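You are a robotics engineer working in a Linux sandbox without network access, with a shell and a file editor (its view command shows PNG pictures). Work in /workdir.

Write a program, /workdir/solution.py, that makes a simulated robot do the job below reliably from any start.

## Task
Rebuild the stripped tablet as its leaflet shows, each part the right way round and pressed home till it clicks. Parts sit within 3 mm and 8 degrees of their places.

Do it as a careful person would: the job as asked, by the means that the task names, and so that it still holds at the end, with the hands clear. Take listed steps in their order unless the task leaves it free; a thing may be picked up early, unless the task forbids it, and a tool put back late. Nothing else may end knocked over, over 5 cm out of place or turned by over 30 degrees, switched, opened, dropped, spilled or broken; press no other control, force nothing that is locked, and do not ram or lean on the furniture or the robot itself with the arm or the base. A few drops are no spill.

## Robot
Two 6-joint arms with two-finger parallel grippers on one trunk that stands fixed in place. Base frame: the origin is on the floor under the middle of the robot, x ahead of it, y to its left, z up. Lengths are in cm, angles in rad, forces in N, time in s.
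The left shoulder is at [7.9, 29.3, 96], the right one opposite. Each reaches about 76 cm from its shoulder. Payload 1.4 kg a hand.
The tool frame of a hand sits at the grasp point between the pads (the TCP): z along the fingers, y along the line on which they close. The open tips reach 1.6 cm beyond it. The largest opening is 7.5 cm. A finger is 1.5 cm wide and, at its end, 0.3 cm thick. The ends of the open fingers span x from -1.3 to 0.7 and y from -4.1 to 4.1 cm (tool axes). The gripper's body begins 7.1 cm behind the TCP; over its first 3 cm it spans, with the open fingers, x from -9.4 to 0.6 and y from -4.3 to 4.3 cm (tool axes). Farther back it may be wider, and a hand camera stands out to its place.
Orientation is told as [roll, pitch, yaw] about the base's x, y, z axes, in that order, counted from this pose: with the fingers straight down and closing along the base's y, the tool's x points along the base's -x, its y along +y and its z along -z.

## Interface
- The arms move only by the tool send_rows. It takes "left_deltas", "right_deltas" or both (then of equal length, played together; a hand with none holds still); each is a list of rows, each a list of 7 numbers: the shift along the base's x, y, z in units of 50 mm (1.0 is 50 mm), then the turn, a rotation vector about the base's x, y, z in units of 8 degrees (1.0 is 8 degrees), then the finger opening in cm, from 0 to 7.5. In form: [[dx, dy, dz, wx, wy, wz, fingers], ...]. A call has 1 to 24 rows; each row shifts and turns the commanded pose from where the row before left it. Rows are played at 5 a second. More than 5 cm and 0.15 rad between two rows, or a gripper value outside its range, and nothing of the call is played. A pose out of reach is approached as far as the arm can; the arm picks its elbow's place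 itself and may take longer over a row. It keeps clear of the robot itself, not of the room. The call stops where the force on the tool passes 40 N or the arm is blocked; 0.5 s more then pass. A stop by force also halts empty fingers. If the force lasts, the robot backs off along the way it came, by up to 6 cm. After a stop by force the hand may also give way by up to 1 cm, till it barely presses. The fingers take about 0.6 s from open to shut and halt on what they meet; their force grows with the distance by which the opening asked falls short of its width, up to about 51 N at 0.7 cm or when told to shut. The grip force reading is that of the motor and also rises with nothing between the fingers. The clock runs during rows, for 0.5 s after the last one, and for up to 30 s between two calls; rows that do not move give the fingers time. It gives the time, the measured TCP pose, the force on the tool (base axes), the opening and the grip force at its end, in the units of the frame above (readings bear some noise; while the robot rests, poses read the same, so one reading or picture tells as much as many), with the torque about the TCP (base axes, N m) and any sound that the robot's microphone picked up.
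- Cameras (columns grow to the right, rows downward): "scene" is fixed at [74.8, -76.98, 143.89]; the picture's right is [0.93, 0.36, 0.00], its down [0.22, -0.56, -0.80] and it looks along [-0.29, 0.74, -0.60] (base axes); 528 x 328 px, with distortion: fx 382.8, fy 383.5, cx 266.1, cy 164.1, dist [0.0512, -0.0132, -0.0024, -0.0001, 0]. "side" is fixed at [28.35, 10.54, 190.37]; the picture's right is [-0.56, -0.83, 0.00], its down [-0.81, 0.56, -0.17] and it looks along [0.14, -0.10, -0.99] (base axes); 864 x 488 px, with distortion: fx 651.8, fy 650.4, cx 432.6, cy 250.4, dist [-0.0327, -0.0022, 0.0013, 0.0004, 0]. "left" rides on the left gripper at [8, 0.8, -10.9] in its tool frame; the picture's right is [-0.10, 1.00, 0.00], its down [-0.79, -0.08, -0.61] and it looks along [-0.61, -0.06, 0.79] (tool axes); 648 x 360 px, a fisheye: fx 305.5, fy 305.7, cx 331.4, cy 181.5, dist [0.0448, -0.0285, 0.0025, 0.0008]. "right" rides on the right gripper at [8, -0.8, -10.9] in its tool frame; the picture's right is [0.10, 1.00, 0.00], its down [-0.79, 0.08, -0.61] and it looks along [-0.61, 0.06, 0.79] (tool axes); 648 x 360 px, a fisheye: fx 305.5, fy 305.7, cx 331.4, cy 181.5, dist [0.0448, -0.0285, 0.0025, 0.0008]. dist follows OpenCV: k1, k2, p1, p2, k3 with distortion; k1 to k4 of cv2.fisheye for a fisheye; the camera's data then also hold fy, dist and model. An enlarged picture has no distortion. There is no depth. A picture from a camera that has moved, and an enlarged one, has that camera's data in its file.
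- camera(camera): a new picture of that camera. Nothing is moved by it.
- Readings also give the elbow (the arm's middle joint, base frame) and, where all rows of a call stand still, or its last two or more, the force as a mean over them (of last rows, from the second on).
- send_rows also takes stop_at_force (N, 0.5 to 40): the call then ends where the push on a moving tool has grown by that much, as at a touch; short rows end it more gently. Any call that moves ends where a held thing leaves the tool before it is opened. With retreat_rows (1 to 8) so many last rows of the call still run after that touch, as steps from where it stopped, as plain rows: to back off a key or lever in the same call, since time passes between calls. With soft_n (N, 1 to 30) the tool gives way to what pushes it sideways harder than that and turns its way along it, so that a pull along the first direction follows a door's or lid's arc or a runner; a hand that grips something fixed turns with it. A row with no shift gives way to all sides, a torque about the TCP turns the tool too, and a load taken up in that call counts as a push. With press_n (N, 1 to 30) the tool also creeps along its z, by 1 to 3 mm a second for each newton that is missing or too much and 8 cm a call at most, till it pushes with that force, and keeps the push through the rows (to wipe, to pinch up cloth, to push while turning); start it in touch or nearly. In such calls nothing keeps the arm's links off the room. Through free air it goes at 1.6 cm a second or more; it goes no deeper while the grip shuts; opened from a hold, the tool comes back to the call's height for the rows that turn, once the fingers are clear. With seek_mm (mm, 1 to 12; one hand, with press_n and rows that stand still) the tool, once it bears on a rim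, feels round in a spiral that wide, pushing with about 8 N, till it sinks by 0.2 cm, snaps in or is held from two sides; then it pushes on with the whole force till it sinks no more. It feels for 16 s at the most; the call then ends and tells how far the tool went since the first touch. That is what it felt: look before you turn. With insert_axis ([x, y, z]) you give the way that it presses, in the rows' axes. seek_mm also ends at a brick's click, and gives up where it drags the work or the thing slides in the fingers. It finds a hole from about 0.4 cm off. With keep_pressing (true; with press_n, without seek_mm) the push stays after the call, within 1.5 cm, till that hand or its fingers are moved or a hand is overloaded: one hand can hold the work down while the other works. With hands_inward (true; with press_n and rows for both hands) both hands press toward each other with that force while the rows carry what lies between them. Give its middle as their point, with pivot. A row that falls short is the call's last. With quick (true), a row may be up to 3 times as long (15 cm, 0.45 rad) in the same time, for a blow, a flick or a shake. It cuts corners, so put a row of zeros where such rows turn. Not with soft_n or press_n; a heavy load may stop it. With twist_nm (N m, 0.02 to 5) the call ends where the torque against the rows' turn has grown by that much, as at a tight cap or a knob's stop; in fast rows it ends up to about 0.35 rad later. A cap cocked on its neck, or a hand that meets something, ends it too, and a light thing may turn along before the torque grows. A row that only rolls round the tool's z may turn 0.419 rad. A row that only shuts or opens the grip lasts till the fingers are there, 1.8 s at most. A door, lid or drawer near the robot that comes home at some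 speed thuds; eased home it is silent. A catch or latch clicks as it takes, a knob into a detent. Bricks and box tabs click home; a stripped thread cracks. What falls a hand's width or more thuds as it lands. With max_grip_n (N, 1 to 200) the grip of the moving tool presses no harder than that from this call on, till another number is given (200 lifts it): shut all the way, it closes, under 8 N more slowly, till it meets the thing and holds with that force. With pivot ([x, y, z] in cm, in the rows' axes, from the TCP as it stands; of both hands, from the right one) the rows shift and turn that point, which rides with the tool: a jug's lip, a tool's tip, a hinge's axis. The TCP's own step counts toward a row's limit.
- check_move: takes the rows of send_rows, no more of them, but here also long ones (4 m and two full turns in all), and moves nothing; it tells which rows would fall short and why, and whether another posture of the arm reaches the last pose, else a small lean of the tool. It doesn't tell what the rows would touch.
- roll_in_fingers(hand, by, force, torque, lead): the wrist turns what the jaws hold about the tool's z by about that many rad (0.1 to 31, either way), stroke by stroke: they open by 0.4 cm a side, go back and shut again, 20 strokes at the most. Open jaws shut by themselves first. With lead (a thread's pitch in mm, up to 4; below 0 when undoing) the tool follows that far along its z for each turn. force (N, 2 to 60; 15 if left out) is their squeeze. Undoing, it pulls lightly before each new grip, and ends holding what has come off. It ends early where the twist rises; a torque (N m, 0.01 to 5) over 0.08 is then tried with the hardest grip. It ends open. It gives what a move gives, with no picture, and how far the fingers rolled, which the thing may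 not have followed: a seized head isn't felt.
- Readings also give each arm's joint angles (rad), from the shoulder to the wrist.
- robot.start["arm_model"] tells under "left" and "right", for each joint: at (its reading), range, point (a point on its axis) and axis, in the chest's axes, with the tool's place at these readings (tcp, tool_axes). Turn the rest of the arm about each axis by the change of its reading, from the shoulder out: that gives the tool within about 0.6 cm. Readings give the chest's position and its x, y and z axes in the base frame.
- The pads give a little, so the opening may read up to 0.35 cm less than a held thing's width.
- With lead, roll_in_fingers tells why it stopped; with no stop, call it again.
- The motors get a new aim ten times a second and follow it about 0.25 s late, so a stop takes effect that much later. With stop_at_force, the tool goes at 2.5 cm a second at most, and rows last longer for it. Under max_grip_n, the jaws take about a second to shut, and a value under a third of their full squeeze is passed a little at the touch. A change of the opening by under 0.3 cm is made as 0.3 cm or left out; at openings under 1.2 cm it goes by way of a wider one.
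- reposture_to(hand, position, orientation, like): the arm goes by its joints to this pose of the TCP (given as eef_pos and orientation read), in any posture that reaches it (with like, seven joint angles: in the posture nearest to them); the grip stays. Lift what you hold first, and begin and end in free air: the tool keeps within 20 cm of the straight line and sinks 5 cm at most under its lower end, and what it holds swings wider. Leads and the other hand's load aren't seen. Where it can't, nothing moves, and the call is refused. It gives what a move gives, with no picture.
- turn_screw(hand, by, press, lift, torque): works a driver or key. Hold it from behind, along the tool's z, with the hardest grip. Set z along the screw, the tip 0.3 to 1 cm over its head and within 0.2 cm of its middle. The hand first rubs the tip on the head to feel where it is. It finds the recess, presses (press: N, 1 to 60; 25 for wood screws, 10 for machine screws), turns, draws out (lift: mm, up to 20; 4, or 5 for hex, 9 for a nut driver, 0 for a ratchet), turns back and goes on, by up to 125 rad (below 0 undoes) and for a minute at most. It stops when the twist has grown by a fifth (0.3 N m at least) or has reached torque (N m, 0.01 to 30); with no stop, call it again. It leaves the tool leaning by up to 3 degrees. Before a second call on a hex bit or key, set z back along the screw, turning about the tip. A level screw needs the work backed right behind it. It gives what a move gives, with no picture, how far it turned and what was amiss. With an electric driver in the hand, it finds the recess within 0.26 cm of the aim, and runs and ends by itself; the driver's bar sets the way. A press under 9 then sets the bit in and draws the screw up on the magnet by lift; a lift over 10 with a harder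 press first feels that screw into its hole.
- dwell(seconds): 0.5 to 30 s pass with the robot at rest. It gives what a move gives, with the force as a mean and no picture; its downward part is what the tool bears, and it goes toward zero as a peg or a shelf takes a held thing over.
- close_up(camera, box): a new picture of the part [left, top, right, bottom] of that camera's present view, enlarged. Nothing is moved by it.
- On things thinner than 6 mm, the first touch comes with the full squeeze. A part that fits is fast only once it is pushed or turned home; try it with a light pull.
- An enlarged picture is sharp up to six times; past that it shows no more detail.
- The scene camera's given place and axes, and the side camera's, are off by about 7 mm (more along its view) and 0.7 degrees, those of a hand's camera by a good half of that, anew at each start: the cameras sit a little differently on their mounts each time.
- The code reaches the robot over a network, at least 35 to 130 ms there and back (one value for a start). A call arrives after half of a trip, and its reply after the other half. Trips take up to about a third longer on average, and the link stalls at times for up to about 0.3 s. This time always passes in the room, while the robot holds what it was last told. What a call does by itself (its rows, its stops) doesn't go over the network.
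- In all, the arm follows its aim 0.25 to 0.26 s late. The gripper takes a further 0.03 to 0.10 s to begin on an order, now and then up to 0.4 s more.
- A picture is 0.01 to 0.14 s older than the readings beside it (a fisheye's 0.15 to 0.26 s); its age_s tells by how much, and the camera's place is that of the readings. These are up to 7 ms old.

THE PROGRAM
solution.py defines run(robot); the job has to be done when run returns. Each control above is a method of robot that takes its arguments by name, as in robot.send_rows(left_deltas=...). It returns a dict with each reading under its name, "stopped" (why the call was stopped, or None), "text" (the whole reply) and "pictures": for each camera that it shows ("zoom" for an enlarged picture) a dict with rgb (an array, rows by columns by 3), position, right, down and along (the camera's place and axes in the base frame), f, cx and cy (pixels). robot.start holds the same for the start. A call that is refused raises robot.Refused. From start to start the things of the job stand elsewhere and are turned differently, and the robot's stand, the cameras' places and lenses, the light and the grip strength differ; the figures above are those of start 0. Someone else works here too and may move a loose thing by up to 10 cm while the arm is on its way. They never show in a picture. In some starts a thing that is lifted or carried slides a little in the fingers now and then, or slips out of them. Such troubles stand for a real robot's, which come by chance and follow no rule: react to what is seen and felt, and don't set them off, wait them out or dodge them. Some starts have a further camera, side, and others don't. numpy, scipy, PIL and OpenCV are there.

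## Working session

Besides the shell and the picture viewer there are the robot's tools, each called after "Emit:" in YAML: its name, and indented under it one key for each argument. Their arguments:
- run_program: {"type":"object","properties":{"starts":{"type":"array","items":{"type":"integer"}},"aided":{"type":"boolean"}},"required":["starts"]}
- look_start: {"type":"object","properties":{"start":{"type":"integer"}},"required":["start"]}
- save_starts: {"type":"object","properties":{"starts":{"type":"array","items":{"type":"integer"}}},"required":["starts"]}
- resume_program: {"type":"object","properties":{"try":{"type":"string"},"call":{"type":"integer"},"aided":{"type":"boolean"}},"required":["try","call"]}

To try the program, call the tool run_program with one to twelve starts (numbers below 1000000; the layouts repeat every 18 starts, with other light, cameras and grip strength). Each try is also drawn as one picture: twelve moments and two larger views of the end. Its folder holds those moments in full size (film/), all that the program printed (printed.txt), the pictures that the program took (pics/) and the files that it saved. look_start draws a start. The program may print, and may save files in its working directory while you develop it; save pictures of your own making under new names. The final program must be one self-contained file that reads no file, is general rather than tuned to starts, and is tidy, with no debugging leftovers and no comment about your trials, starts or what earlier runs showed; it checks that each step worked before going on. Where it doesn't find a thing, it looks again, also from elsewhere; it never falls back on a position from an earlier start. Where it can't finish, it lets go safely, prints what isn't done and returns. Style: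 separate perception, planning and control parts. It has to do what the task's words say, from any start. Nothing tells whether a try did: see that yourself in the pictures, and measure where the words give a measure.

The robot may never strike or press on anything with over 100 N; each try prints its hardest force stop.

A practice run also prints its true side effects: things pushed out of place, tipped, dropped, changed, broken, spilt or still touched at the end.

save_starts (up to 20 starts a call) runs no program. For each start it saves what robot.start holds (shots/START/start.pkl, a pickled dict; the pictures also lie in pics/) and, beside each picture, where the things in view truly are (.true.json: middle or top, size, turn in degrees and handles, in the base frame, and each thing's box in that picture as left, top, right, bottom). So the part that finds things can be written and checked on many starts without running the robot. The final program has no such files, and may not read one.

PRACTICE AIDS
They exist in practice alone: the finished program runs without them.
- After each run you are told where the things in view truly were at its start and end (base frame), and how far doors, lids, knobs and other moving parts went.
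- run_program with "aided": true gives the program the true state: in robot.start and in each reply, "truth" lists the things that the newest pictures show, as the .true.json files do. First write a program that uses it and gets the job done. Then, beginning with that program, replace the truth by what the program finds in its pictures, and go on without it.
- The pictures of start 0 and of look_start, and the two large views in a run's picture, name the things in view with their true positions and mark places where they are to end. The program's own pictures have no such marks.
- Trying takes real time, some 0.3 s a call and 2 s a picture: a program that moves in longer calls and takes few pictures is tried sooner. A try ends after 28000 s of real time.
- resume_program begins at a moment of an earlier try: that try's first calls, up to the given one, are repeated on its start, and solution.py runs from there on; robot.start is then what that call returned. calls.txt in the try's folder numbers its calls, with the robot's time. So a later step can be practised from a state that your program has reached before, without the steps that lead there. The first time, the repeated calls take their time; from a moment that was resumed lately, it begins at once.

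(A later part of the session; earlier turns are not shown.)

```bash
cd /workdir; cat src/25_scene.py src/30_kinematics.py src/35_planner.py
```

```text
def spread(model):
    """The search's pixels per cm and step of yaw that suit a model's size."""
    density = np.clip(12 / np.sqrt(model.radius), 2.0, 12.0)
    return density, 2.2 / (model.radius * density)


def misfit(model, A, B):
    """How far a model's corners lie from each other at two poses, along B's x or y at the most."""
    return np.abs(apply(inv(B) @ A, model.corners) - model.corners)[:, :2].max()


class Thing:
    """A model at a pose in an anchor's frame; while a hand holds it, in that hand's frame."""

    def __init__(self, kind, anchor, local=np.eye(4), firm=True):
        self.kind, self.model = kind, MODELS[kind]
        self.anchor, self.local, self.holder = anchor, local, None
        self.grasped = None     # its pose in the hand when it was taken, or after it last slid
        self.firm = firm        # it lies level at a known height
        self.fixed = False      # it has clicked home
        self.lost = False       # it has to be looked for, starting where it was

    @property
    def pose(self):
        return self.anchor.pose @ self.local

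    def rest(self, anchor, T, firm):
        self.anchor, self.local, self.holder = anchor, inv(anchor.pose) @ T, None
        self.firm, self.lost = firm, False


class Scene:
    """Everything found so far, kept up to date from the hands' pictures."""

    def __init__(self):
        self.things, self.bases = [], {}

    def add(self, *arguments):
        self.things.append(Thing(*arguments))
        return self.things[-1]

    def add_base(self, name, T):
        """The shell, or a tray with the parts that belong on its pedestals."""
        self.bases[name] = self.add(name, Anchor(T))
        for kind, x, y in TRAYS.get(name, []):
            if kind != "battery":
                self.add(kind, self.bases[name].anchor, flat(x, y, PEDESTAL))

    def move_anchor(self, anchor, T):
        moved = Anchor(levelled(T, anchor.pose[2, 3]))
        for thing in self.things:
            if thing.anchor is anchor:
                thing.anchor = moved

    def nearest_anchor(self, T):
        def distance(base):
            return np.linalg.norm(np.maximum(np.abs((inv(base.pose) @ T)[:2, 3]) - base.model.size[:2] / 2, 0))
        return min(self.bases.values(), key=distance).anchor

    def lying(self, skip=()):
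        return [t for t in self.things if not t.holder and not t.lost and t not in skip]

    def ground(self, points, skip=()):
        """The height of whatever is topmost at each point, the mat at the least."""
        heights = np.full(len(points), MAT_TOP)
        for thing in self.lying(skip):
            T = thing.pose
            if np.linalg.norm(points[:, :2] - T[:2, 3], axis=1).min() < thing.model.radius + 0.5:
                local = apply(inv(T), points)
                heights = np.maximum(heights, points[:, 2] + thing.model.height(local) - local[:, 2])
        return heights

    def under(self, model, T, skip=(), margin=0.0):
        """The ground's heights over a model's footprint, widened by a margin."""
        x, y = (np.linspace(-half, half, int(half / 0.2) + 3) for half in model.size[:2] / 2 + margin)
        return self.ground(apply(T, np.stack(np.broadcast_arrays(x[:, None], y, 0), -1).reshape(-1, 3)), skip)

    # -- looking

    def bodies(self, arm, camera, skip):
        """The known things but those to skip, in the camera's frame."""
        held = [(t.model, inv(arm.mount) @ t.local) for t in self.things if arm and t.holder is arm and t not in skip]
        return held + [(t.model, inv(camera) @ t.pose) for t in self.lying(skip)]

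    def sight(self, arm, picture, anchor, skip=(), reach=0.0):
        """Tell the arm where it is from the things that rest on an anchor, searching for them
        within `reach` if need be. False if they don't show."""
        members = [t for t in self.lying(skip) if t.anchor is anchor and t.firm]
        believed = arm.hand(anchor)
        camera, pivot = believed @ arm.mount, flat(*believed[:3, 3])
        group = [(t.model, inv(pivot) @ t.pose) for t in members]
        context = self.bodies(arm, camera, members)
        sigma = (2, 2, 2, 0.1, 0.1, 0.1)

        def starts():
            yield inv(camera) @ pivot, 0.5
            yield inv(camera) @ pivot, 1.5
            yaws = yaw_of(anchor.pose) + np.linspace(-0.16, 0.16, 5)
            for rise in (0, 1.2, -1.2, 2.4, -2.4) if reach else ():
                centre = anchor.pose[:3, 3] + (0, 0, rise)
                for _, T in search(picture, camera, [(t.model, t.local) for t in members], centre, reach, yaws, 3, count=2):
                    yield inv(camera) @ T @ inv(anchor.pose) @ pivot, 1.2

        best = None
        for guess, slack in starts():
            result = fit(picture, group, guess, sigma, context, slack)
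            if slack > 1:
                result = fit(picture, group, guess, sigma, context, 0.3, result.pose)
            if best is None or result.score * result.count > best.score * best.count:
                best = result
            if best.score > 0.62 and best.count > 150:
                break
        TRACE("sight", arm, picture, [(m, best.pose @ P) for m, P in group], context, best)  # DEV
        if best.score < 0.5 or best.count < 150:
            return False
        hand = pivot @ inv(best.pose) @ inv(arm.mount)
        if anchor is not self.bases["shell"].anchor and arm.belief.knows(anchor) and apart(hand, believed) > 2.0:
            self.move_anchor(anchor, believed @ inv(hand) @ anchor.pose)
            raise Setback("a tray has moved")
        arm.belief.note(arm.q, anchor, hand, best.covariance + np.diag(np.repeat([0.005, 0.0005], 3) ** 2))
        return True

    def measure(self, arm, picture, thing, expected, sigma, slack):
        """Fit a thing that is expected at a pose in its anchor's frame, or in the hand that
        holds it. The result's pose is in that same frame."""
        camera = arm.camera(thing.anchor)
        frame = inv(arm.mount) if thing.holder is arm else inv(camera) @ thing.anchor.pose
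        context = self.bodies(arm, camera, [thing])
        result = fit(picture, [(thing.model, np.eye(4))], frame @ expected, sigma, context, slack)
        TRACE("measure " + thing.kind, arm, picture, [(thing.model, result.pose)], context, result)  # DEV
        quality = result.score * min(1.0, result.count / 25, 3 * likeness(picture, thing.model, result.pose))
        return result._replace(pose=inv(frame) @ result.pose, score=quality)

    def hunt(self, picture, camera, thing, centre, reach):
        """Where a lost thing may be within reach of a place, the likeliest first, as (quality, pose)."""
        kind, model = thing.kind, thing.model
        density, stride = spread(model)
        yaws = np.linspace(-np.pi, np.pi, int(2 * np.pi / stride), endpoint=False)
        group, eye, found = [(model, np.eye(4))], camera[:3, 3], []
        middle = np.r_[centre[:2], MAT_TOP + 0.5]
        for _, rough in search(picture, camera, group, middle, reach, yaws, density, (MAT, GREY), 8):
            ray = rough[:3, 3] - eye
            places = [pose(eye + ray * (z - eye[2]) / ray[2], rough[:3, :3]) for z in MAT_TOP + np.arange(0, 2.1, 0.2)]
            guess = next((T for T in places if T[2, 3] > np.percentile(self.under(model, T), 75) - 0.12), places[-1])
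            result = max((fit(picture, group, inv(camera) @ guess @ flat(0, 0, 0, flip), (1, 1, 0.25, 0.07, 0.07, 0.2),
                              slack=2 / density) for flip in (0, np.pi)), key=lambda r: r.score * r.count)
            T = camera @ result.pose
            quality = result.score * min(1.0, result.count / 40) * likeness(picture, model, result.pose) ** 0.5
            TRACE("hunt %s q=%.2f" % (kind, quality), None, picture, [(model, result.pose)], [], result) if quality > 0.3 else 0  # DEV
            known = any(apart(t.pose, T) < 0.6 * min(model.radius, t.model.radius) and t.kind == kind for t in self.lying())
            if quality > 0.4 and not known and tilt_of(T) < 0.6:
                period = SYMMETRY.get(kind, 2 * np.pi)
                twist = period * np.round(wrap(yaw_of(thing.pose) - yaw_of(T)) / period)
                found.append((quality, T @ flat(0, 0, 0, twist)))
        return sorted(found, key=lambda item: -item[0])


# ============================================================================
# Planning
# ============================================================================

JOINTS = [0, 1, 3, 4, 5, 6]     # the six real joints among the seven readings
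DOWN = np.diag([-1.0, 1.0, -1.0])   # the tool's axes with the fingers straight down
OPEN = 7.5                      # the fingers' widest opening
STIFFNESS = np.array([8000, 8000, 8000, 1000, 1000, 1000.0])    # of the joints, in N cm per radian
SIGHT_LINE = np.array([-0.41, 0, 0.91])     # through the middle of the close view, in the hand's axes


class Chain:
    """One arm: a turning base, three joints in its plane, and two at the wrist."""

    def __init__(self, start, side):
        model = start["arm_model"][side]
        chest = pose(start["chest position"], np.array(start["chest axes"]).T)
        self.limits = np.array(model["range"])[JOINTS]
        self.points = apply(chest, np.array(model["point"])[JOINTS])
        self.axes = unit(np.array(model["axis"])[JOINTS] @ chest[:3, :3].T)
        self.tool = chest @ pose(model["tcp"], Rotation.from_matrix(np.array(model["tool_axes"]).T).as_matrix())
        self.tool, self.points, self.axes = self.frames(-np.array(model["at"])[JOINTS])
        self.wrist = np.array([self.points[5, 0], self.points[4, 1], self.points[4, 2]])

    def frames(self, q):
        """The tool's pose and every joint's point and axis at the angles q."""
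        T, points, axes = np.eye(4), [], []
        for point, axis, angle in zip(self.points, self.axes, q):
            points.append(apply(T, point))
            axes.append(T[:3, :3] @ axis)
            R = turn(axis * angle)
            T = T @ pose(point - R @ point, R)
        return T @ self.tool, np.array(points), np.array(axes)

    def forward(self, q):
        return self.frames(q)[0]

    def jacobian(self, q):
        """Shift of the TCP and turn of the tool (base axes) per radian of each joint."""
        T, points, axes = self.frames(q)
        return np.vstack([np.cross(axes, T[:3, 3] - points).T, axes.T])

    def lever(self, q, point):
        """Shift of a point that rides with the tool, per radian of each joint."""
        _, points, axes = self.frames(q)
        return np.cross(axes, point - points).T

    def inverse(self, T):
        """Joint angles for a tool pose, and the room left to the nearest limit:
        cm of stretch, or tenths of a radian at a joint. Below zero it is out of reach."""
        base, shoulder, elbow, forearm = self.points[:4]
        wrist = apply(T @ inv(self.tool), self.wrist)
        azimuth = np.arctan2(wrist[1] - base[1], wrist[0] - base[0])
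        plane = turn((0, 0, -azimuth))
        z = plane @ T[:3, 2]
        lean = np.arctan2(z[0], z[2]) % (2 * np.pi)
        span = (plane @ (wrist - base) + base - shoulder
                - (self.wrist[2] - forearm[2]) * np.array([np.sin(lean), 0, np.cos(lean)]))[[0, 2]]
        upper, lower = (elbow - shoulder)[[0, 2]], (forearm - elbow)[[0, 2]]
        a, b, c = (np.linalg.norm(v) for v in (upper, lower, span))
        bend = np.arccos(np.clip((c * c - a * a - b * b) / (2 * a * b), -1, 1))
        q = np.zeros(6)
        q[0] = azimuth * self.axes[0, 2]
        q[1] = np.arctan2(*span) - np.arctan2(b * np.sin(bend), a + b * np.cos(bend))
        q[2] = bend - np.arctan2(*lower)
        q[3] = lean - q[1] - q[2]
        q[4] = np.arccos(np.clip(z[1] * self.tool[1, 2], -1, 1))
        R = turn((0, 0, azimuth)) @ turn((0, lean, 0)) @ turn(self.axes[4] * q[4])
        q[5] = rotvec(R.T @ T[:3, :3] @ self.tool[:3, :3].T) @ self.axes[5]
        margins = np.minimum(q - self.limits[:, 0], self.limits[:, 1] - q)
        return q, min(a + b - c, 10 * margins.min())

    def solve(self, T):
        """Joint angles that match a pose within reach exactly."""
        q = self.inverse(T)[0]
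        for _ in range(2):
            now = self.forward(q)
            error = np.r_[T[:3, 3] - now[:3, 3], rotvec(T[:3, :3] @ now[:3, :3].T)]
            q = q + np.clip(np.linalg.lstsq(self.jacobian(q), error, rcond=1e-5)[0], -0.01, 0.01)
        return q


def leaning(yaw, pitch, spin=0.0):
    """The hand's axes with the fingers leaning by `pitch` towards the direction `yaw`."""
    return turn((0, 0, yaw)) @ turn((0, -pitch, 0)) @ DOWN @ turn((0, 0, spin))


def self_clearance(tool):
    """How far the hand's camera stays from the robot's shoulders and platform."""
    x, y, z = apply(tool, CAMERA)
    return min(np.hypot(x - 6, abs(y) - 30) - 13, max(x - 20.5, z - 92))


Grip = namedtuple("Grip", "cost hand width")    # the hand's pose in the part's frame
Hold = namedtuple("Hold", "cost arm grip pose opening")     # a grip on a part at a pose
Poke = namedtuple("Poke", "cost arm hand tip")  # closed fingers; `tip` is their lowest point in the hand

CAMERA = (8.0, 0, -10.9)        # in the tool's frame
FINGER_THICKNESS = 0.35
BULK = np.array([(x, side * y, z) for side in (-1, 1) for x, y, z in (
    (0.3, 4.3, -8.7), (-9.9, 4.3, -8.7), (2, 6.5, -12), (-6, 6.5, -12), (11.3, 2.5, -10.2), (11.3, 0.5, -10.2))])
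BLADE = np.array([(x, 0, -depth) for depth in (0, 0.4, 1.0, 2.5)
                  for x in np.linspace(0, -FINGER_END - 1.02 * depth, 4)])


def grips(kind):
    """Every way of taking a part from above, the handiest first."""
    handling = HANDLING[kind]
    size = handling.size or MODELS[kind].size[:2]
    found = []
    for quarter, degrees in itertools.product(range(4), (0, 10, 20, 28, 34, 38, -10, -20, -30)):
        length, width = size[quarter % 2], size[1 - quarter % 2]
        if width > OPEN - 1:
            continue
        pitch, yaw = np.radians(degrees), quarter * np.pi / 2
        back = np.interp(degrees, (-30, -20, 0, 10, 20, 35), (0.9, 0.85, 0.5, 0.4, 0.25, 0.08))
        height = np.mean(handling.tips) + FINGER_END * max(0, -np.sin(pitch))
        for offset in (length / 2 - 1) * np.array((0, -0.5, 0.5, -1, 1) if length > 3.4 else (0,)):
            cost = np.interp(degrees, (-30, -10, 0, 10, 20, 28, 38), (3.5, 1.0, 0.1, 0, 0.4, 1.2, 3.0))
            cost += 0.35 * abs(offset) + 0.5 * (width > length + 1)
            hand = pose(turn((0, 0, yaw)) @ (offset - back, 0, height), leaning(yaw, pitch))
            found.append(Grip(cost, hand, width))
    return sorted(found, key=lambda grip: grip.cost)


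class Planner:
    """Chooses hands, grips and resting places by what they cost in reach and room."""

    HANDOVER = 5.0      # the cost of laying a part down on the way

    def __init__(self, scene, arms):
        self.scene, self.arms = scene, arms

    def stance(self, arm, hand, anchor, skip=()):
        """What it costs an arm to hold its hand at a pose; None if it can't."""
        if arm.chain.inverse(hand @ inv(HAND))[1] < -3:
            return None
        tool = arm.belief.tool(hand, anchor, 1)
        q, room = arm.chain.inverse(tool)
        if room < 0.55 or arm.chain.inverse(lifted(tool, 5))[1] < 0.3 or self_clearance(tool) < 0:
            return None
        bulk = apply(hand, BULK)
        if (bulk[:, 2] - self.scene.ground(bulk, skip)).min() < 0.35:
            return None
        return 1.2 * max(0, 2.5 - room) + 2 * max(0, abs(q[4] - np.pi / 2) - 0.6) + 0.15 * abs(q[5])

    def finger_room(self, thing, hand, width):
        """How far each finger can stand off a part before it meets something."""
        offsets = np.arange(0.06, 1.7, 0.12)
        points = np.array([BLADE + (0, side * (width / 2 + offset), 0) for offset in offsets for side in (-1, 1)])
        points = apply(hand, points.reshape(-1, 3))
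        ground = self.scene.ground(points, [thing])
        depth = np.where(ground > MAT_TOP, ground - points[:, 2], 0).reshape(len(offsets), -1).max(1)
        return np.r_[offsets[depth > 0.2], 1.8][0] - 0.06 - FINGER_THICKNESS

    def hold(self, arm, thing, grip, T, anchor, picking):
        """The hold of a grip on a thing at the pose T; None if the arm can't get there."""
        cost = self.stance(arm, T @ grip.hand, anchor, [thing])
        if cost is None:
            return None
        room = self.finger_room(thing, T @ grip.hand, grip.width)
        gap = np.clip(room - 0.2, 0.35, 1.0) if picking else np.clip(room - 0.15, 0.2, 0.8)
        cost += 2 * max(0, (0.9 if picking else 0.6) - room) + 25 * max(0, (0.35 if picking else 0.15) - room)
        return Hold(cost, arm, grip, T, min(OPEN, grip.width + 2 * gap))

    def holds(self, thing, T, anchor, picking, options=None):
        options = options or itertools.product(self.arms, grips(thing.kind))
        return [h for h in (self.hold(arm, thing, grip, T, anchor, picking) for arm, grip in options) if h]

    def landing(self, thing, start, goal, anchor):
        """The best hold with which a grip ends at the goal. A part that is out of
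        level reach is put down on its near edge and let fall flat."""
        options = []
        for roll in (0, 0.05, 0.1, 0.15, 0.2, 0.25, 0.3, 0.36):
            drop = start.grip.width * np.sin(roll)
            for side in (-1, 1) if roll else (1,):
                across = unit(start.grip.hand[:3, 1] * (1, 1, 0)) * side
                edge = pose(-across * start.grip.width / 2)
                T = goal @ edge @ pose(rot=turn(np.cross(across, (0, 0, roll)))) @ inv(edge)
                end = self.hold(start.arm, thing, start.grip, T, anchor, False)
                if end:
                    options.append(end._replace(cost=end.cost + 6 * drop + 12 * roll))
            if options and (not roll or len(options) > 2) or thing.kind != "main board":
                break
        return min(options, key=lambda h: h.cost, default=None)

    def resting_places(self, thing, off_shell):
        """Level, free places to lay a thing down for a while, with their anchors."""
        shell, model, places = self.scene.bases["shell"], thing.model, []
        if thing.kind == "cover":
            for name, yaw in itertools.product(TRAYS, np.radians(np.arange(0, 360, 30))):
                tray = self.scene.bases[name]
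                T = tray.pose @ flat(0, 0, 0, yaw)
                places.append((levelled(T, self.scene.under(model, T, [thing]).max() - 0.7), tray.anchor))
            return places
        spots = [(x, y) for x in range(-20, 21, 4) for y in (-12.5, 12.5)]
        spots += [(x, y) for x in (-17, 17) for y in (-8, -4, 0, 4)]
        spots += [] if off_shell else [(x, -1.2) for x in (-4, 0, 4)]
        for (x, y), yaw in itertools.product(spots, np.radians(np.arange(0, 360, 45))):
            T = shell.pose @ flat(x, y, 0, yaw)
            if np.abs(apply(flat(x, y, 0, yaw), model.corners)[:, 1]).max() < 16.5:
                heights = self.scene.under(model, T, [thing], 0.7)
                if np.ptp(heights) < 0.05:
                    places.append((levelled(T, heights.max()), shell.anchor))
        return places

    def route(self, thing, goal, held=None, aside=False):
        """The next leg of a thing's way to the goal as (hold at its start, hold at its end,
        the end's anchor, whether that is the goal); None if no hand can take it."""
        shell = self.scene.bases["shell"].anchor
        starts = [held] if held else self.holds(thing, thing.pose, thing.anchor, True)
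        starts = sorted((s._replace(cost=s.cost + s.grip.cost) for s in starts), key=lambda h: h.cost)
        best, bound = None, np.inf
        for start in () if aside else starts:
            end = self.landing(thing, start, goal, shell) if start.cost < bound else None
            if end and start.cost + end.cost < bound:
                best, bound = (start, end, shell, True), start.cost + end.cost
        if not starts or bound < starts[0].cost + self.HANDOVER + 2:
            return best
        lasts = [self.landing(thing, Hold(0, arm, grip, None, None), goal, shell)
                 for arm, grip in itertools.product(self.arms, grips(thing.kind))]
        lasts = sorted((h._replace(cost=h.cost + h.grip.cost) for h in lasts if h), key=lambda h: h.cost)
        for T, anchor in self.resting_places(thing, aside or thing.kind == "battery"):
            if not held and apart(T, thing.pose) < 3 and abs(wrap(yaw_of(T) - yaw_of(thing.pose))) < 0.4:
                continue
            onward = self.cheapest(thing, lasts, T, anchor, True, 20)
            rest = onward[0] if onward else 25 + 4 * abs(wrap(yaw_of(T) - yaw_of(goal))) + 0.2 * T[0, 3]
            rest += self.HANDOVER + 0.03 * apart(T, goal)
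            first = self.cheapest(thing, starts, T, anchor, False, bound - rest)
            if first:
                best, bound = (*first[1:], anchor, False), first[0] + rest
        return best

    def cheapest(self, thing, holds, T, anchor, picking, bound):
        """Of holds sorted by cost, the one whose grip also does best at T, as (cost, it, its hold at T)."""
        best = None
        for hold in holds:
            if hold.cost >= bound:
                break
            other = self.hold(hold.arm, thing, hold.grip, T, anchor, picking)
            if other and hold.cost + other.cost < bound:
                bound = hold.cost + other.cost
                best = bound, hold, other
        return best

    def poke(self, thing, point, force, prefer=None):
        """The best way to put closed fingers on a point of a thing and push down; None if there is none."""
        options = []
        for arm, degrees, swing, spin in itertools.product(
                self.arms, (0, 10, 20, 28, 34, 40, 46, 52), (0, -0.4, 0.4), np.radians(np.arange(-90, 91, 30))):
            outward = point - arm.chain.points[0]
            R = leaning(np.arctan2(outward[1], outward[0]) + swing, np.radians(degrees), spin)
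            ends = np.array([(x, y, 0) for x in (0, -FINGER_END) for y in (-0.33, 0.33)])
            tip = np.average(ends, 0, np.exp(-ends @ R[2] / 0.05))
            hand = pose(point - R @ tip, R)
            cost = (degrees / 20) ** 2 + abs(swing) + 0.4 * abs(spin) + 0.04 * np.hypot(*outward[:2])
            options.append(Poke(cost + 1.5 * (arm is not prefer), arm, hand, tip))
        best = None
        for option in sorted(options, key=lambda o: o.cost):
            if best and option.cost >= best.cost:
                break
            cost = self.stance(option.arm, option.hand, thing.anchor)
            if cost is None:
                continue
            chain = option.arm.chain
            q = chain.inverse(option.arm.belief.tool(option.hand, thing.anchor, 1))[0]
            aim = chain.forward(q - force * chain.lever(q, point)[2] / STIFFNESS)
            blade = apply(option.hand, np.vstack([BLADE + (0, y, 0) for y in (-0.5, 0.5)]))
            cost += option.cost + 10 * max(0, (self.scene.ground(blade, [thing]) - blade[:, 2]).max() + 0.05)
            cost += max(0, -self_clearance(aim)) + 5 * max(0, -chain.inverse(aim)[1])
            if best is None or cost < best.cost:
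                best = option._replace(cost=cost)
        return best

    def vantage(self, point, anchor, distance, arms=None, heading=None):
        """An arm and a hand pose from which a point shows in the middle of the close view."""
        best = None
        for arm, degrees, yaw, extra in itertools.product(
                arms or self.arms, (0, -12, 12, 24), np.radians(np.arange(-120, 121, 20)), (0, 6, 14)):
            cost = abs(degrees) / 12 + extra / 4 + 3 * abs(wrap(yaw - heading) if heading is not None else 0)
            cost += 0.02 * np.linalg.norm(point[:2] - arm.chain.points[0, :2]) + 0.5 * arm.parked
            if best and cost >= best[0]:
                continue
            R = leaning(yaw, np.radians(degrees))
            hand = pose(point - R @ (arm.mount[:3, 3] + (distance + extra) * SIGHT_LINE), R)
            stance = self.stance(arm, hand, anchor)
            if stance is not None and (best is None or cost + stance < best[0]):
                best = cost + stance, arm, hand
        return best and best[1:]
```

```bash
cd /workdir; cat src/40_arm.py src/50_skills.py
```

```text
# ============================================================================
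# Control
# ============================================================================

PLAY = np.array([0.010, 0.028, 0.015, 0.019, 0.019, 0.014])     # how far a sliding joint trails its aim
BACKLASH = np.array([0.0027, 0, 0, 0, 0, 0])                    # how far a link may stay behind its motor
SHOULDER = np.eye(6)[1]                                         # the joint that raises and lowers the arm
CLOSE_VIEW = [200, 10, 460, 200]                                # the fingertips and what lies round them


class Arm:
    """One arm, steered joint by joint so that each joint's friction can be made up for."""

    def __init__(self, robot, side):
        self.robot, self.side = robot, side
        self.chain = Chain(robot.start, side)
        self.belief = Belief(self.chain)
        self.q = None
        self.read(robot.start)
        self.command, self.aim, self.opening = self.tool, self.q, OPEN
        self.mount = inv(self.tool @ HAND) @ Picture(robot.start["pictures"][side]).told
        self.play = np.array([PLAY, PLAY])      # going up, going down
        self.parked, self.clicks = False, 0

    # -- readings

    def read(self, reply):
        """Joint angles, sharpened by the finer reading of the tool's pose."""
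        q, position, angles, self.width = (np.array(reply[f"{self.side}_{name}"], float)
                                           for name in ("joint angles", "eef_pos", "orientation", "width"))
        q, R = q[JOINTS], Rotation.from_euler("xyz", angles).as_matrix() @ DOWN
        now, scale = self.chain.forward(q), np.repeat([0.1, 1.0], 3)
        error = np.r_[position - now[:3, 3], rotvec(R @ now[:3, :3].T)] * scale
        J = self.chain.jacobian(q) * scale[:, None]
        q = q + np.linalg.solve(J.T @ J + np.eye(6), J.T @ error)
        self.q = q if self.q is None else np.clip(self.q, q - BACKLASH, q + BACKLASH)
        self.tool = self.chain.forward(self.q)

    def hand(self, anchor):
        return self.belief.hand(self.q, anchor)

    def camera(self, anchor):
        return self.hand(anchor) @ self.mount

    def picture(self, view=CLOSE_VIEW):
        picture = Picture(self.robot.close_up(camera=self.side, box=view)["pictures"]["zoom"])
        hide_hand(picture, self.mount, self.width)
        return picture

    def lever(self, anchor, point):
        """Shift of a point (in the hand's frame) per radian of each joint."""
        wrist = apply(inv(self.chain.tool @ HAND), self.chain.wrist)
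        reach = self.hand(anchor)[:3, :3] @ (point - wrist)
        return self.chain.lever(self.q, apply(self.tool @ HAND, wrist) + reach)

    # -- raw motion

    def play_rows(self, rows, **options):
        """Returns what cut the rows short, if anything did."""
        reply = self.robot.send_rows(**{f"{self.side}_deltas": rows}, **options)
        self.read(reply)
        lines = reply["text"].splitlines()
        self.clicks += sum("heard" in line and ("snap" in line or "click" in line) for line in lines)
        [LOG("   HEARD", line) for line in lines if "heard" in line]  # DEV
        return reply["stopped"] or next((line for line in lines if "out of reach" in line), None)

    def send(self, aims, **options):
        """Play joint aims, one a row."""
        rows, stride = [], 2.95 if options.get("quick") else 0.98
        for aim in aims:
            T = self.chain.forward(aim)
            shift, spin = T[:3, 3] - self.command[:3, 3], rotvec(T[:3, :3] @ self.command[:3, :3].T)
            count = int(max(np.linalg.norm(shift) / 5, np.linalg.norm(spin) / 0.15) / stride) + 1
            rows += [(np.r_[shift / 5, np.degrees(spin) / 8] / count).tolist() + [self.opening]] * count
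            self.command = T
        self.aim = aims[-1]
        before = self.q  # DEV
        for first in range(0, len(rows), 24):
            trouble = self.play_rows(rows[first:first + 24], **options)
            if trouble:
                self.recover()
                raise Setback(trouble)
        MOTION(self, before, aims)  # DEV

    def recover(self):
        """After a stop the command is lost: draw back and set it anew."""
        for _ in range(3):
            outward = (self.tool[:3, 3] - self.chain.points[0]) * (1, 1, 0)
            away = unit(unit(outward) * np.clip((38 - np.linalg.norm(outward)) / 25, -0.6, 0.6) + (0, 0, 1))
            self.play_rows([[*(0.25 * away).tolist(), 0, 0, 0, self.opening]] * 4)
            if self.reposture(pose(away) @ self.tool):
                return
        self.command = self.tool

    def reposture(self, T):
        """Go to a tool pose in one swing; this also tells where the command stands."""
        angles = Rotation.from_matrix(T[:3, :3] @ DOWN).as_euler("xyz")
        try:
            reply = self.robot.reposture_to(hand=self.side, position=T[:3, 3].tolist(), orientation=angles.tolist())
        except self.robot.Refused:
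            return False
        self.read(reply)
        self.command, self.aim = T, self.chain.solve(T)
        return not reply["stopped"]

    def fingers(self, opening, **options):
        self.opening = float(np.clip(opening, 0, OPEN))
        self.send([self.aim], **options)

    # -- motion that makes up for friction

    def lead(self, direction):
        """How far the aim must run ahead of joints that are to move that way, or to stay."""
        return np.where(direction > 0, self.play[0], np.where(direction < 0, -self.play[1], (self.play[0] - self.play[1]) / 2))

    def rest(self):
        """The aim at which no joint is urged either way."""
        return self.q + self.lead(np.zeros(6))

    def follow(self, path, load=None):
        """Move through joint angles, one a row, and come to rest at the last.
        `load` is added to the aims; without one the move also measures the friction."""
        path = np.array([self.q, *path])
        direction, aims, run = np.zeros(6), [], np.zeros(6)
        for k in range(1, len(path)):
            ahead = path[min(k + 2, len(path) - 1)] - path[k - 1]
            turning = np.where(np.abs(ahead) > 0.003, np.sign(ahead), direction)
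            run = np.where(turning == direction, run, 0) + np.abs(path[k] - path[k - 1])
            direction = turning
            aims.append(path[k] + self.lead(direction) + (0 if load is None else load))
        self.send(aims + aims[-1:])
        if load is None:
            self.learn(direction * (run > 0.015))

    def learn(self, direction):
        """Take note of how far the joints that have just slid freely stay behind their aims."""
        lag = np.clip((self.aim - self.q) * direction, 0.2 * PLAY, 2.5 * PLAY)
        for row, way in enumerate((1, -1)):
            self.play[row] += np.where(direction == way, 0.35 * (lag - self.play[row]), 0)

    def line(self, start, end, pace):
        """Joint angles from start to end, eased, with the tool's height changing evenly
        and its camera clear of the robot."""
        A, B = self.chain.forward(start), self.chain.forward(end)
        length = max(np.linalg.norm(B[:3, 3] - A[:3, 3]) / pace, np.abs(end - start).max() / 0.11)
        path = []
        for share in np.linspace(0, 1, int(1.25 * length) + 3)[1:-1]:
            share = 0.5 * share + 0.25 * (1 - np.cos(np.pi * share))
            T = self.chain.forward(start + share * (end - start))
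            T[2, 3] = A[2, 3] + share * (B[2, 3] - A[2, 3])
            T[:2, 3] += unit(T[:2, 3] - self.chain.points[0, :2]) * max(0, -1 - self_clearance(T))
            path.append(self.chain.inverse(T)[0])
        return path + [end]

    def glide(self, goal, pace=1.5, load=None):
        self.follow(self.line(self.q, goal, pace), load)

    def travel(self, above, goal):
        """Straight up to one posture and across to another."""
        rise = self.line(self.q, above, 2.0) if np.abs(above - self.q).max() > 0.004 else []
        self.follow(rise + self.line(above, goal, 4.0))

    def nudge(self, steps):
        """Turn stuck wrist joints by a few milliradians with short pulses."""
        if np.abs(steps).max() > 0.024:
            steps = steps * (np.abs(steps) > 0.008)
            return self.follow([self.q + steps / 2, self.q + steps])
        way, count = np.sign(steps) * (np.abs(steps) > 0.0008), int(np.abs(steps).max() / 0.008) + 1
        self.send([self.q + self.lead(way) + way * (0.007 + 2.8 * np.abs(steps) / count), self.rest()] * count)

    def sink(self, depth, touching=False):
        """Lower the tool (or raise it) by the shoulder alone, while friction holds the other joints.
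        Unless it may be touching something, it goes on till it has got there."""
        rate = -self.chain.jacobian(self.q)[2, 1]
        goal, way = self.q[1] + depth / rate, np.sign(depth / rate) * SHOULDER
        for _ in range(1 if touching else 4):
            start, run = self.q + self.lead(way), (goal - self.q[1]) * SHOULDER
            start += way * max(0, way @ (self.aim - start))
            before, count = self.q, int(abs(run[1] * rate) / 0.35) + 2
            self.send([start + run * min(1, k / count) for k in range(1, count + 2)])
            if not touching and way @ (self.q - before) > 0.004:
                self.learn(way)
            if (goal - self.q[1]) * way[1] * abs(rate) < 0.12 + 0.15 * abs(depth):
                break

    def ramp(self, aim, count):
        self.send([self.aim + (aim - self.aim) * min(1, k / count) for k in range(1, count + 2)])


Tolerance = namedtuple("Tolerance", "along across height tilt yaw")     # across is the way the fingers close
WIDE_VIEW = [150, 0, 510, 220]
PARKING = 26, 48, 96            # x, distance from the middle, z


class Skills:
    """What the hands can do with a thing, each under the eye of their cameras."""

    def __init__(self, robot):
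        self.scene = Scene()
        self.arms = [Arm(robot, side) for side in ("left", "right")]
        self.planner = Planner(self.scene, self.arms)
        self.watcher = None     # a hand that looks on while the other works

    @property
    def shell(self):
        return self.scene.bases["shell"].anchor

    # -- getting about

    def park(self, arm):
        x, y, z = PARKING
        y *= np.sign(arm.chain.points[0, 1])
        above = lifted(arm.tool, np.clip(86 - arm.tool[2, 3], 0, 8))
        arm.travel(arm.chain.solve(above), arm.chain.solve(pose((x, y, z), leaning(np.sign(y) * 0.7, 0))))
        arm.parked = True

    def go(self, arm, hand, anchor, load=0.0):
        """Take the hand to a pose, low over whatever is on the way; `load` hangs below the fingertips."""
        for other in self.arms:
            if other is not arm and other is not self.watcher and not other.parked:
                self.park(other)
        here, arm.parked = arm.hand(anchor), False
        if apart(here, hand) > 2.5 or np.linalg.norm(rotvec(inv(here) @ hand)) > 0.3:
            way = np.linspace(here[:2, 3], hand[:2, 3], 12)
            tops = [t.pose[2, 3] + t.model.high[2] for t in self.scene.lying()
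                    if np.linalg.norm(way - t.pose[:2, 3], axis=1).min() < 16]
            height = max(tops + [MAT_TOP + 1.2]) + 2.6 + load
            ends = [lifted(T, max(0, height - T[2, 3])) for T in (here, hand)]
            arm.travel(*(arm.belief.joints(T, anchor) for T in ends))
            if hand[2, 3] > height - 0.3:
                return
        elif hand[2, 3] > here[2, 3] + 1:
            return arm.travel(*(arm.belief.joints(T, anchor) for T in (lifted(here, hand[2, 3] - here[2, 3]), hand)))
        self.glide(arm, hand, anchor)

    def glide(self, arm, hand, anchor):
        tool = arm.belief.tool(hand, anchor)
        if arm.chain.inverse(tool)[1] < 0.15:
            raise Setback("out of reach")
        arm.glide(arm.chain.solve(tool))

    def servo(self, arm, anchor, look, target, point, tolerance, hover=0.0, tries=14):
        """Look and step till a point of the hand (in its own frame) is where target() wants it.
        With `hover` it ends that much higher, on the arc along which the shoulder will lower it."""
        gain, last = np.ones(6), np.zeros(6)
        for count in range(tries + 1):
            look()
            tool = arm.belief.tool(target(), anchor)
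            if arm.chain.inverse(tool)[1] < 0.15:
                raise Setback("out of reach")
            goal, lever = arm.chain.solve(tool), arm.lever(anchor, point)
            spin = arm.chain.jacobian(arm.q)[3:]
            if np.linalg.norm(np.r_[lever[:2], 8 * spin] @ (goal - arm.q)) > (2.8 if hover else 1.2):
                raise Setback("the work is not where it was")
            across = unit(arm.tool[:3, 1] * (1, 1, 0))
            shift = lever - np.outer(lever[:, 1] / lever[2, 1], lever[2]) * (hover > 0)
            weights = np.vstack([np.cross(across, (0, 0, 1)) @ shift / tolerance.along, across @ shift / tolerance.across,
                                 spin[:2] / tolerance.tilt, spin[2] / tolerance.yaw])
            error, excess = weights @ (goal - arm.q), lever[2] @ (arm.q - goal) - hover
            LOG("      servo", (error * (tolerance.along, tolerance.across, tolerance.tilt, tolerance.tilt, tolerance.yaw)).round(3), "z %.2f" % excess, "|e| %.1f" % np.linalg.norm(error))  # DEV
            level = abs(excess) < tolerance.height * (1 + 0.04 * count)
            if np.linalg.norm(error) < 1.2 + 0.05 * count and level or count == tries:
                return
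            steps, wrist = np.zeros(6), weights[:, 3:]
            steps[3:] = np.linalg.solve(wrist.T @ wrist + 100 * np.eye(3), wrist.T @ error)
            if np.linalg.norm(error - weights @ steps) > 0.9 + 0.04 * count or abs(excess) > 1.5:
                goal[1] += hover / lever[2, 1]
                arm.glide(goal)
                gain, last = np.ones(6), np.zeros(6)
            elif not level:
                arm.sink(excess)
            else:
                stuck = (steps * last > 0) & (np.abs(steps) > 0.6 * np.abs(last))
                gain, last = np.where(stuck, np.minimum(1.6 * gain, 3.0), 1.0), steps
                arm.nudge(steps + np.clip((gain - 1) * steps, -0.005, 0.005))

    # -- looking

    def observe(self, arm, thing, reach=0.0):
        """Take a picture and update where a lying thing is, and the hand with it."""
        picture = arm.picture()
        sighted = self.scene.sight(arm, picture, thing.anchor, [thing], reach)
        height, tilt = (0.03, 0.006) if sighted and thing.firm else (0.3, 0.04)
        for slack, spin in ((0.35, 0.1), (1.2, 0.3)):
            result = self.scene.measure(arm, picture, thing, thing.local, (slack, slack, height, tilt, tilt, spin), slack)
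            if result.score > 0.55:
                thing.local = levelled(result.pose, thing.local[2, 3]) if sighted and thing.firm else result.pose
                return
        thing.lost = True
        found = self.scene.hunt(picture, arm.camera(thing.anchor), thing, thing.pose[:3, 3], 4.0)
        if not found or found[0][0] < 0.55:
            raise Setback(f"the {thing.kind} is not where it was")
        thing.rest(thing.anchor, found[0][1], False)

    def inspect(self, arm, thing):
        """Take a picture and update where the hand is, and a held thing in it."""
        self.check_grip(arm, thing)
        picture = arm.picture()
        self.scene.sight(arm, picture, thing.anchor, reach=4.0 * (thing.kind != "cover"))
        result = self.scene.measure(arm, picture, thing, thing.grasped, (0.08, 0.08, 0.02, 0.02, 0.02, 0.04), 0.2)
        if result.score < 0.6 or misfit(thing.model, result.pose, thing.grasped) > 0.12:
            loose = self.scene.measure(arm, picture, thing, thing.grasped, (0.5, 0.5, 0.15, 0.15, 0.15, 0.1), 0.9)
            if loose.score > max(0.45, result.score + 0.03):
                LOG("   SLID", unstep(inv(thing.grasped) @ loose.pose))  # DEV
                result, thing.grasped = loose, loose.pose
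        if result.score > 0.45:
            thing.local = result.pose

    def watch(self, arm, thing):
        """The other hand's view of a thing that hides the shell from the hand that holds it."""
        eye, picture = self.watcher, self.watcher.picture(WIDE_VIEW)
        held = thing.holder is arm
        expected = inv(self.shell.pose) @ arm.hand(self.shell) @ thing.local if held else thing.local
        result = max((self.scene.measure(eye, picture, thing, expected, (1, 1, 0.5, 0.05, 0.05, 0.05), slack)
                      for slack in (0.4, 1.5)), key=lambda r: r.score)
        if result.score < 0.4:
            raise Setback(f"the {thing.kind} does not show")
        if held:
            noise = np.diag(np.repeat([0.01, 0.001], 3) ** 2)
            arm.belief.note(arm.q, self.shell, self.shell.pose @ result.pose @ inv(thing.local), noise)
        else:
            thing.local = result.pose

    def check_grip(self, arm, thing):
        if arm.width < min(HANDLING[thing.kind].size or thing.model.size[:2]) - 0.55:
            thing.rest(thing.anchor, levelled(arm.hand(thing.anchor) @ thing.local, MAT_TOP), False)
            thing.lost = True
            raise Setback(f"the {thing.kind} is not in the fingers")

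    def look_at(self, point, anchor, distance, view=CLOSE_VIEW, **choice):
        """Take a hand to where it sees a point. Returns the arm, its picture and whether the anchor showed."""
        vantage = self.planner.vantage(point, anchor, distance, **choice)
        if vantage is None:
            raise Setback("nowhere to look from")
        arm, hand = vantage
        arm.opening = OPEN
        self.go(arm, hand, anchor)
        picture = arm.picture(view)
        return arm, picture, self.scene.sight(arm, picture, anchor, reach=7.0)

    # -- handling

    def pick(self, hold, thing):
        """Close the fingers on a thing, and find how it sits in them."""
        arm, grip, anchor = hold.arm, hold.grip, thing.anchor
        low, high = HANDLING[thing.kind].tips
        hover, gap = thing.model.high[2] - (low + high) / 2 + 0.45, (hold.opening - grip.width) / 2
        middle = np.array([-FINGER_END / 2, 0, 0])

        def target():
            return thing.pose @ grip.hand

        def look():
            self.observe(arm, thing)

        arm.opening = hold.opening
        self.go(arm, lifted(target(), hover + 3), anchor)
        self.observe(arm, thing, 5.0)
        if misfit(thing.model, thing.pose, hold.pose) > 2.0:
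            raise Setback(f"the {thing.kind} has moved")
        self.glide(arm, lifted(target(), hover), anchor)
        tilt = min(0.06, 0.15 / grip.width)
        self.servo(arm, anchor, look, target, middle, Tolerance(0.2, min(0.2, 0.4 * gap), 0.3, tilt, 0.04), hover)
        excess = arm.hand(anchor)[2, 3] - target()[2, 3]
        if thing.model.high[2] < 0.45 and np.median(self.scene.under(thing.model, thing.pose, [thing], 0.5)[:8]) > thing.pose[2, 3] - 0.3:
            arm.sink(excess + 0.35, True)     # a thin part on flat ground is taken with the tips on that ground
        else:
            arm.sink(excess)
            self.servo(arm, anchor, look, target, middle, Tolerance(0.35, 0.25, (high - low) / 2, 2 * tilt, 0.08), tries=5)
        self.close(arm, thing, hold)
        arm.sink(-0.9)
        self.check_grip(arm, thing)

    def close(self, arm, thing, hold):
        arm.fingers(0, max_grip_n=40 if thing.kind == "cover" else 22)
        arm.send([arm.rest()])
        try:
            if abs(arm.width - hold.grip.width + 0.1) > 0.4:
                raise Setback(f"the fingers missed the {thing.kind}")
            self.observe(arm, thing)
        except Setback:
            arm.fingers(hold.opening)
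            arm.sink(-1.5)
            raise
        thing.local = thing.grasped = inv(arm.hand(thing.anchor)) @ thing.pose
        thing.holder = arm
        LOG("   closed w %.2f" % arm.width, "tips at", inv(thing.local)[:3, 3])  # DEV

    def release(self, arm, thing, opening, T, firm):
        arm.send([arm.rest()])
        arm.fingers(opening)
        thing.rest(thing.anchor, T, firm)

    def place(self, hold, thing, anchor, allowed):
        """Put a held thing down at the hold's pose, with no corner farther off than allowed."""
        arm, goal, model = hold.arm, hold.pose, thing.model
        thing.anchor, floor = anchor, apply(goal, model.corners)[:, 2].min()
        tolerance = Tolerance(0.45 * allowed, 0.45 * allowed, 0.2, min(0.05, 0.2 / model.radius), 0.4 * allowed / model.radius)
        hover = 0.5 + 0.03 * model.radius

        def target():
            return goal @ inv(thing.local)

        def held():
            return arm.hand(anchor) @ thing.local

        def gap():
            return apply(held(), model.corners)[:, 2].min() - floor

        def look():
            self.watch(arm, thing) if self.watcher else self.inspect(arm, thing)

        if self.watcher:
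            self.inspect(arm, thing)
        self.go(arm, lifted(target(), hover + 2.5), anchor, max(0, HANDLING[thing.kind].tips[1]) + 0.05 * model.radius)
        look()
        self.glide(arm, lifted(target(), hover), anchor)
        for attempt in range(5):
            self.servo(arm, anchor, look, target, thing.local[:3, 3], tolerance, hover)
            for _ in range(3):
                arm.sink(gap() + 0.25, True)
                look()
                LOG("   landed", unstep(inv(goal) @ held()), "gap %.2f" % gap())  # DEV
                if gap() < 0.13:
                    break
            if misfit(model, held(), goal) < allowed * (1 + 0.1 * attempt):
                break
            if attempt < 4:
                arm.sink(gap() - hover)
        self.release(arm, thing, hold.opening, levelled(held(), floor), thing.kind != "cover")
        self.glide(arm, lifted(arm.hand(anchor), model.high[2] - HANDLING[thing.kind].tips[0] + 0.8), anchor)
        self.watch(arm, thing) if self.watcher else self.observe(arm, thing)
        LOG("   lies", unstep(inv(levelled(goal, floor)) @ thing.pose))  # DEV
        return arm

    def touch(self, poke, thing, point, look, precision):
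        """Set closed fingers lightly on a point of a thing."""
        arm, anchor = poke.arm, thing.anchor
        offset = pose(-point()) @ poke.hand

        def target():
            return pose(point()) @ offset

        near = apart(arm.hand(anchor), target()) < 2.5
        if near:
            arm.fingers(0)
        arm.opening = 0.0
        self.go(arm, lifted(target(), 0.8 if near else 3.0), anchor)
        if not near:
            look()
            self.glide(arm, lifted(target(), 0.8), anchor)
        self.servo(arm, anchor, look, target, poke.tip, Tolerance(precision, precision, 0.45, 0.1, 0.2), 0.8)
        arm.sink(arm.hand(anchor)[2, 3] - target()[2, 3] + 0.35, True)
        return -arm.lever(anchor, poke.tip)[2] / STIFFNESS      # the aim's offset for each newton downwards

    def press(self, thing, spot, forces, prefer):
        """Push a thing down at a spot in short, ever firmer strokes till it clicks."""
        def point():
            return apply(thing.pose, (*spot, thing.model.height(np.array([spot], float))[0]))

        def look():
            self.scene.sight(poke.arm, poke.arm.picture(), thing.anchor, reach=3.0)

        poke = self.planner.poke(thing, point(), max(forces), prefer)
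        if poke is None:
            raise Setback(f"the {thing.kind} is out of reach")
        arm, clicks = poke.arm, poke.arm.clicks
        newton = self.touch(poke, thing, point, look, min(0.3, 0.15 * thing.model.size[:2].min()))
        base = arm.q + arm.lead(SHOULDER)
        arm.ramp(base + 5 * newton, 2)
        for force in forces:
            if arm.clicks > clicks:
                break
            aims = [base + share * newton for share in (0.5 * force, force, force, force, 0.5 * force, 5)]
            arm.send(aims, quick=True)
            LOG("   pushed", force, "lag %.1f" % np.linalg.norm(arm.chain.forward(aims[1])[:3, 3] - arm.tool[:3, 3]), "tip", apply(inv(thing.pose) @ arm.hand(thing.anchor), poke.tip))  # DEV
        arm.ramp(arm.rest(), 2)
        arm.sink(-1.2)
        return arm

    def drag(self, thing, distance=8.0):
        """Slide a thing that no grip can reach towards the robot, under a fingertip."""
        inset = np.array([(x, y, 0) for x in (-1, 0, 1) for y in (-1, 0, 1)]) * np.maximum(thing.model.size / 2 - 1, 0)
        inset[:, 2] = thing.model.height(inset)
        pokes = [(self.planner.poke(thing, apply(thing.pose, spot), 8), spot) for spot in inset]
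        pokes = [(poke, spot) for poke, spot in pokes if poke]
        if not pokes:
            raise Setback(f"the {thing.kind} is out of reach")
        poke, spot = min(pokes, key=lambda item: item[0].cost)
        arm, anchor = poke.arm, thing.anchor
        newton = self.touch(poke, thing, lambda: apply(thing.pose, spot), lambda: self.observe(arm, thing, 5.0), 0.35)
        shift = pose(distance * unit((arm.chain.points[0] - thing.pose[:3, 3]) * (1, 1, 0)))
        arm.ramp(arm.aim + 6 * newton, 3)
        arm.glide(arm.belief.joints(shift @ arm.hand(anchor), anchor), 0.6, 6 * newton)
        arm.ramp(arm.rest(), 2)
        arm.sink(-2.0)
        thing.rest(anchor, shift @ thing.pose, False)
        thing.lost = True
```

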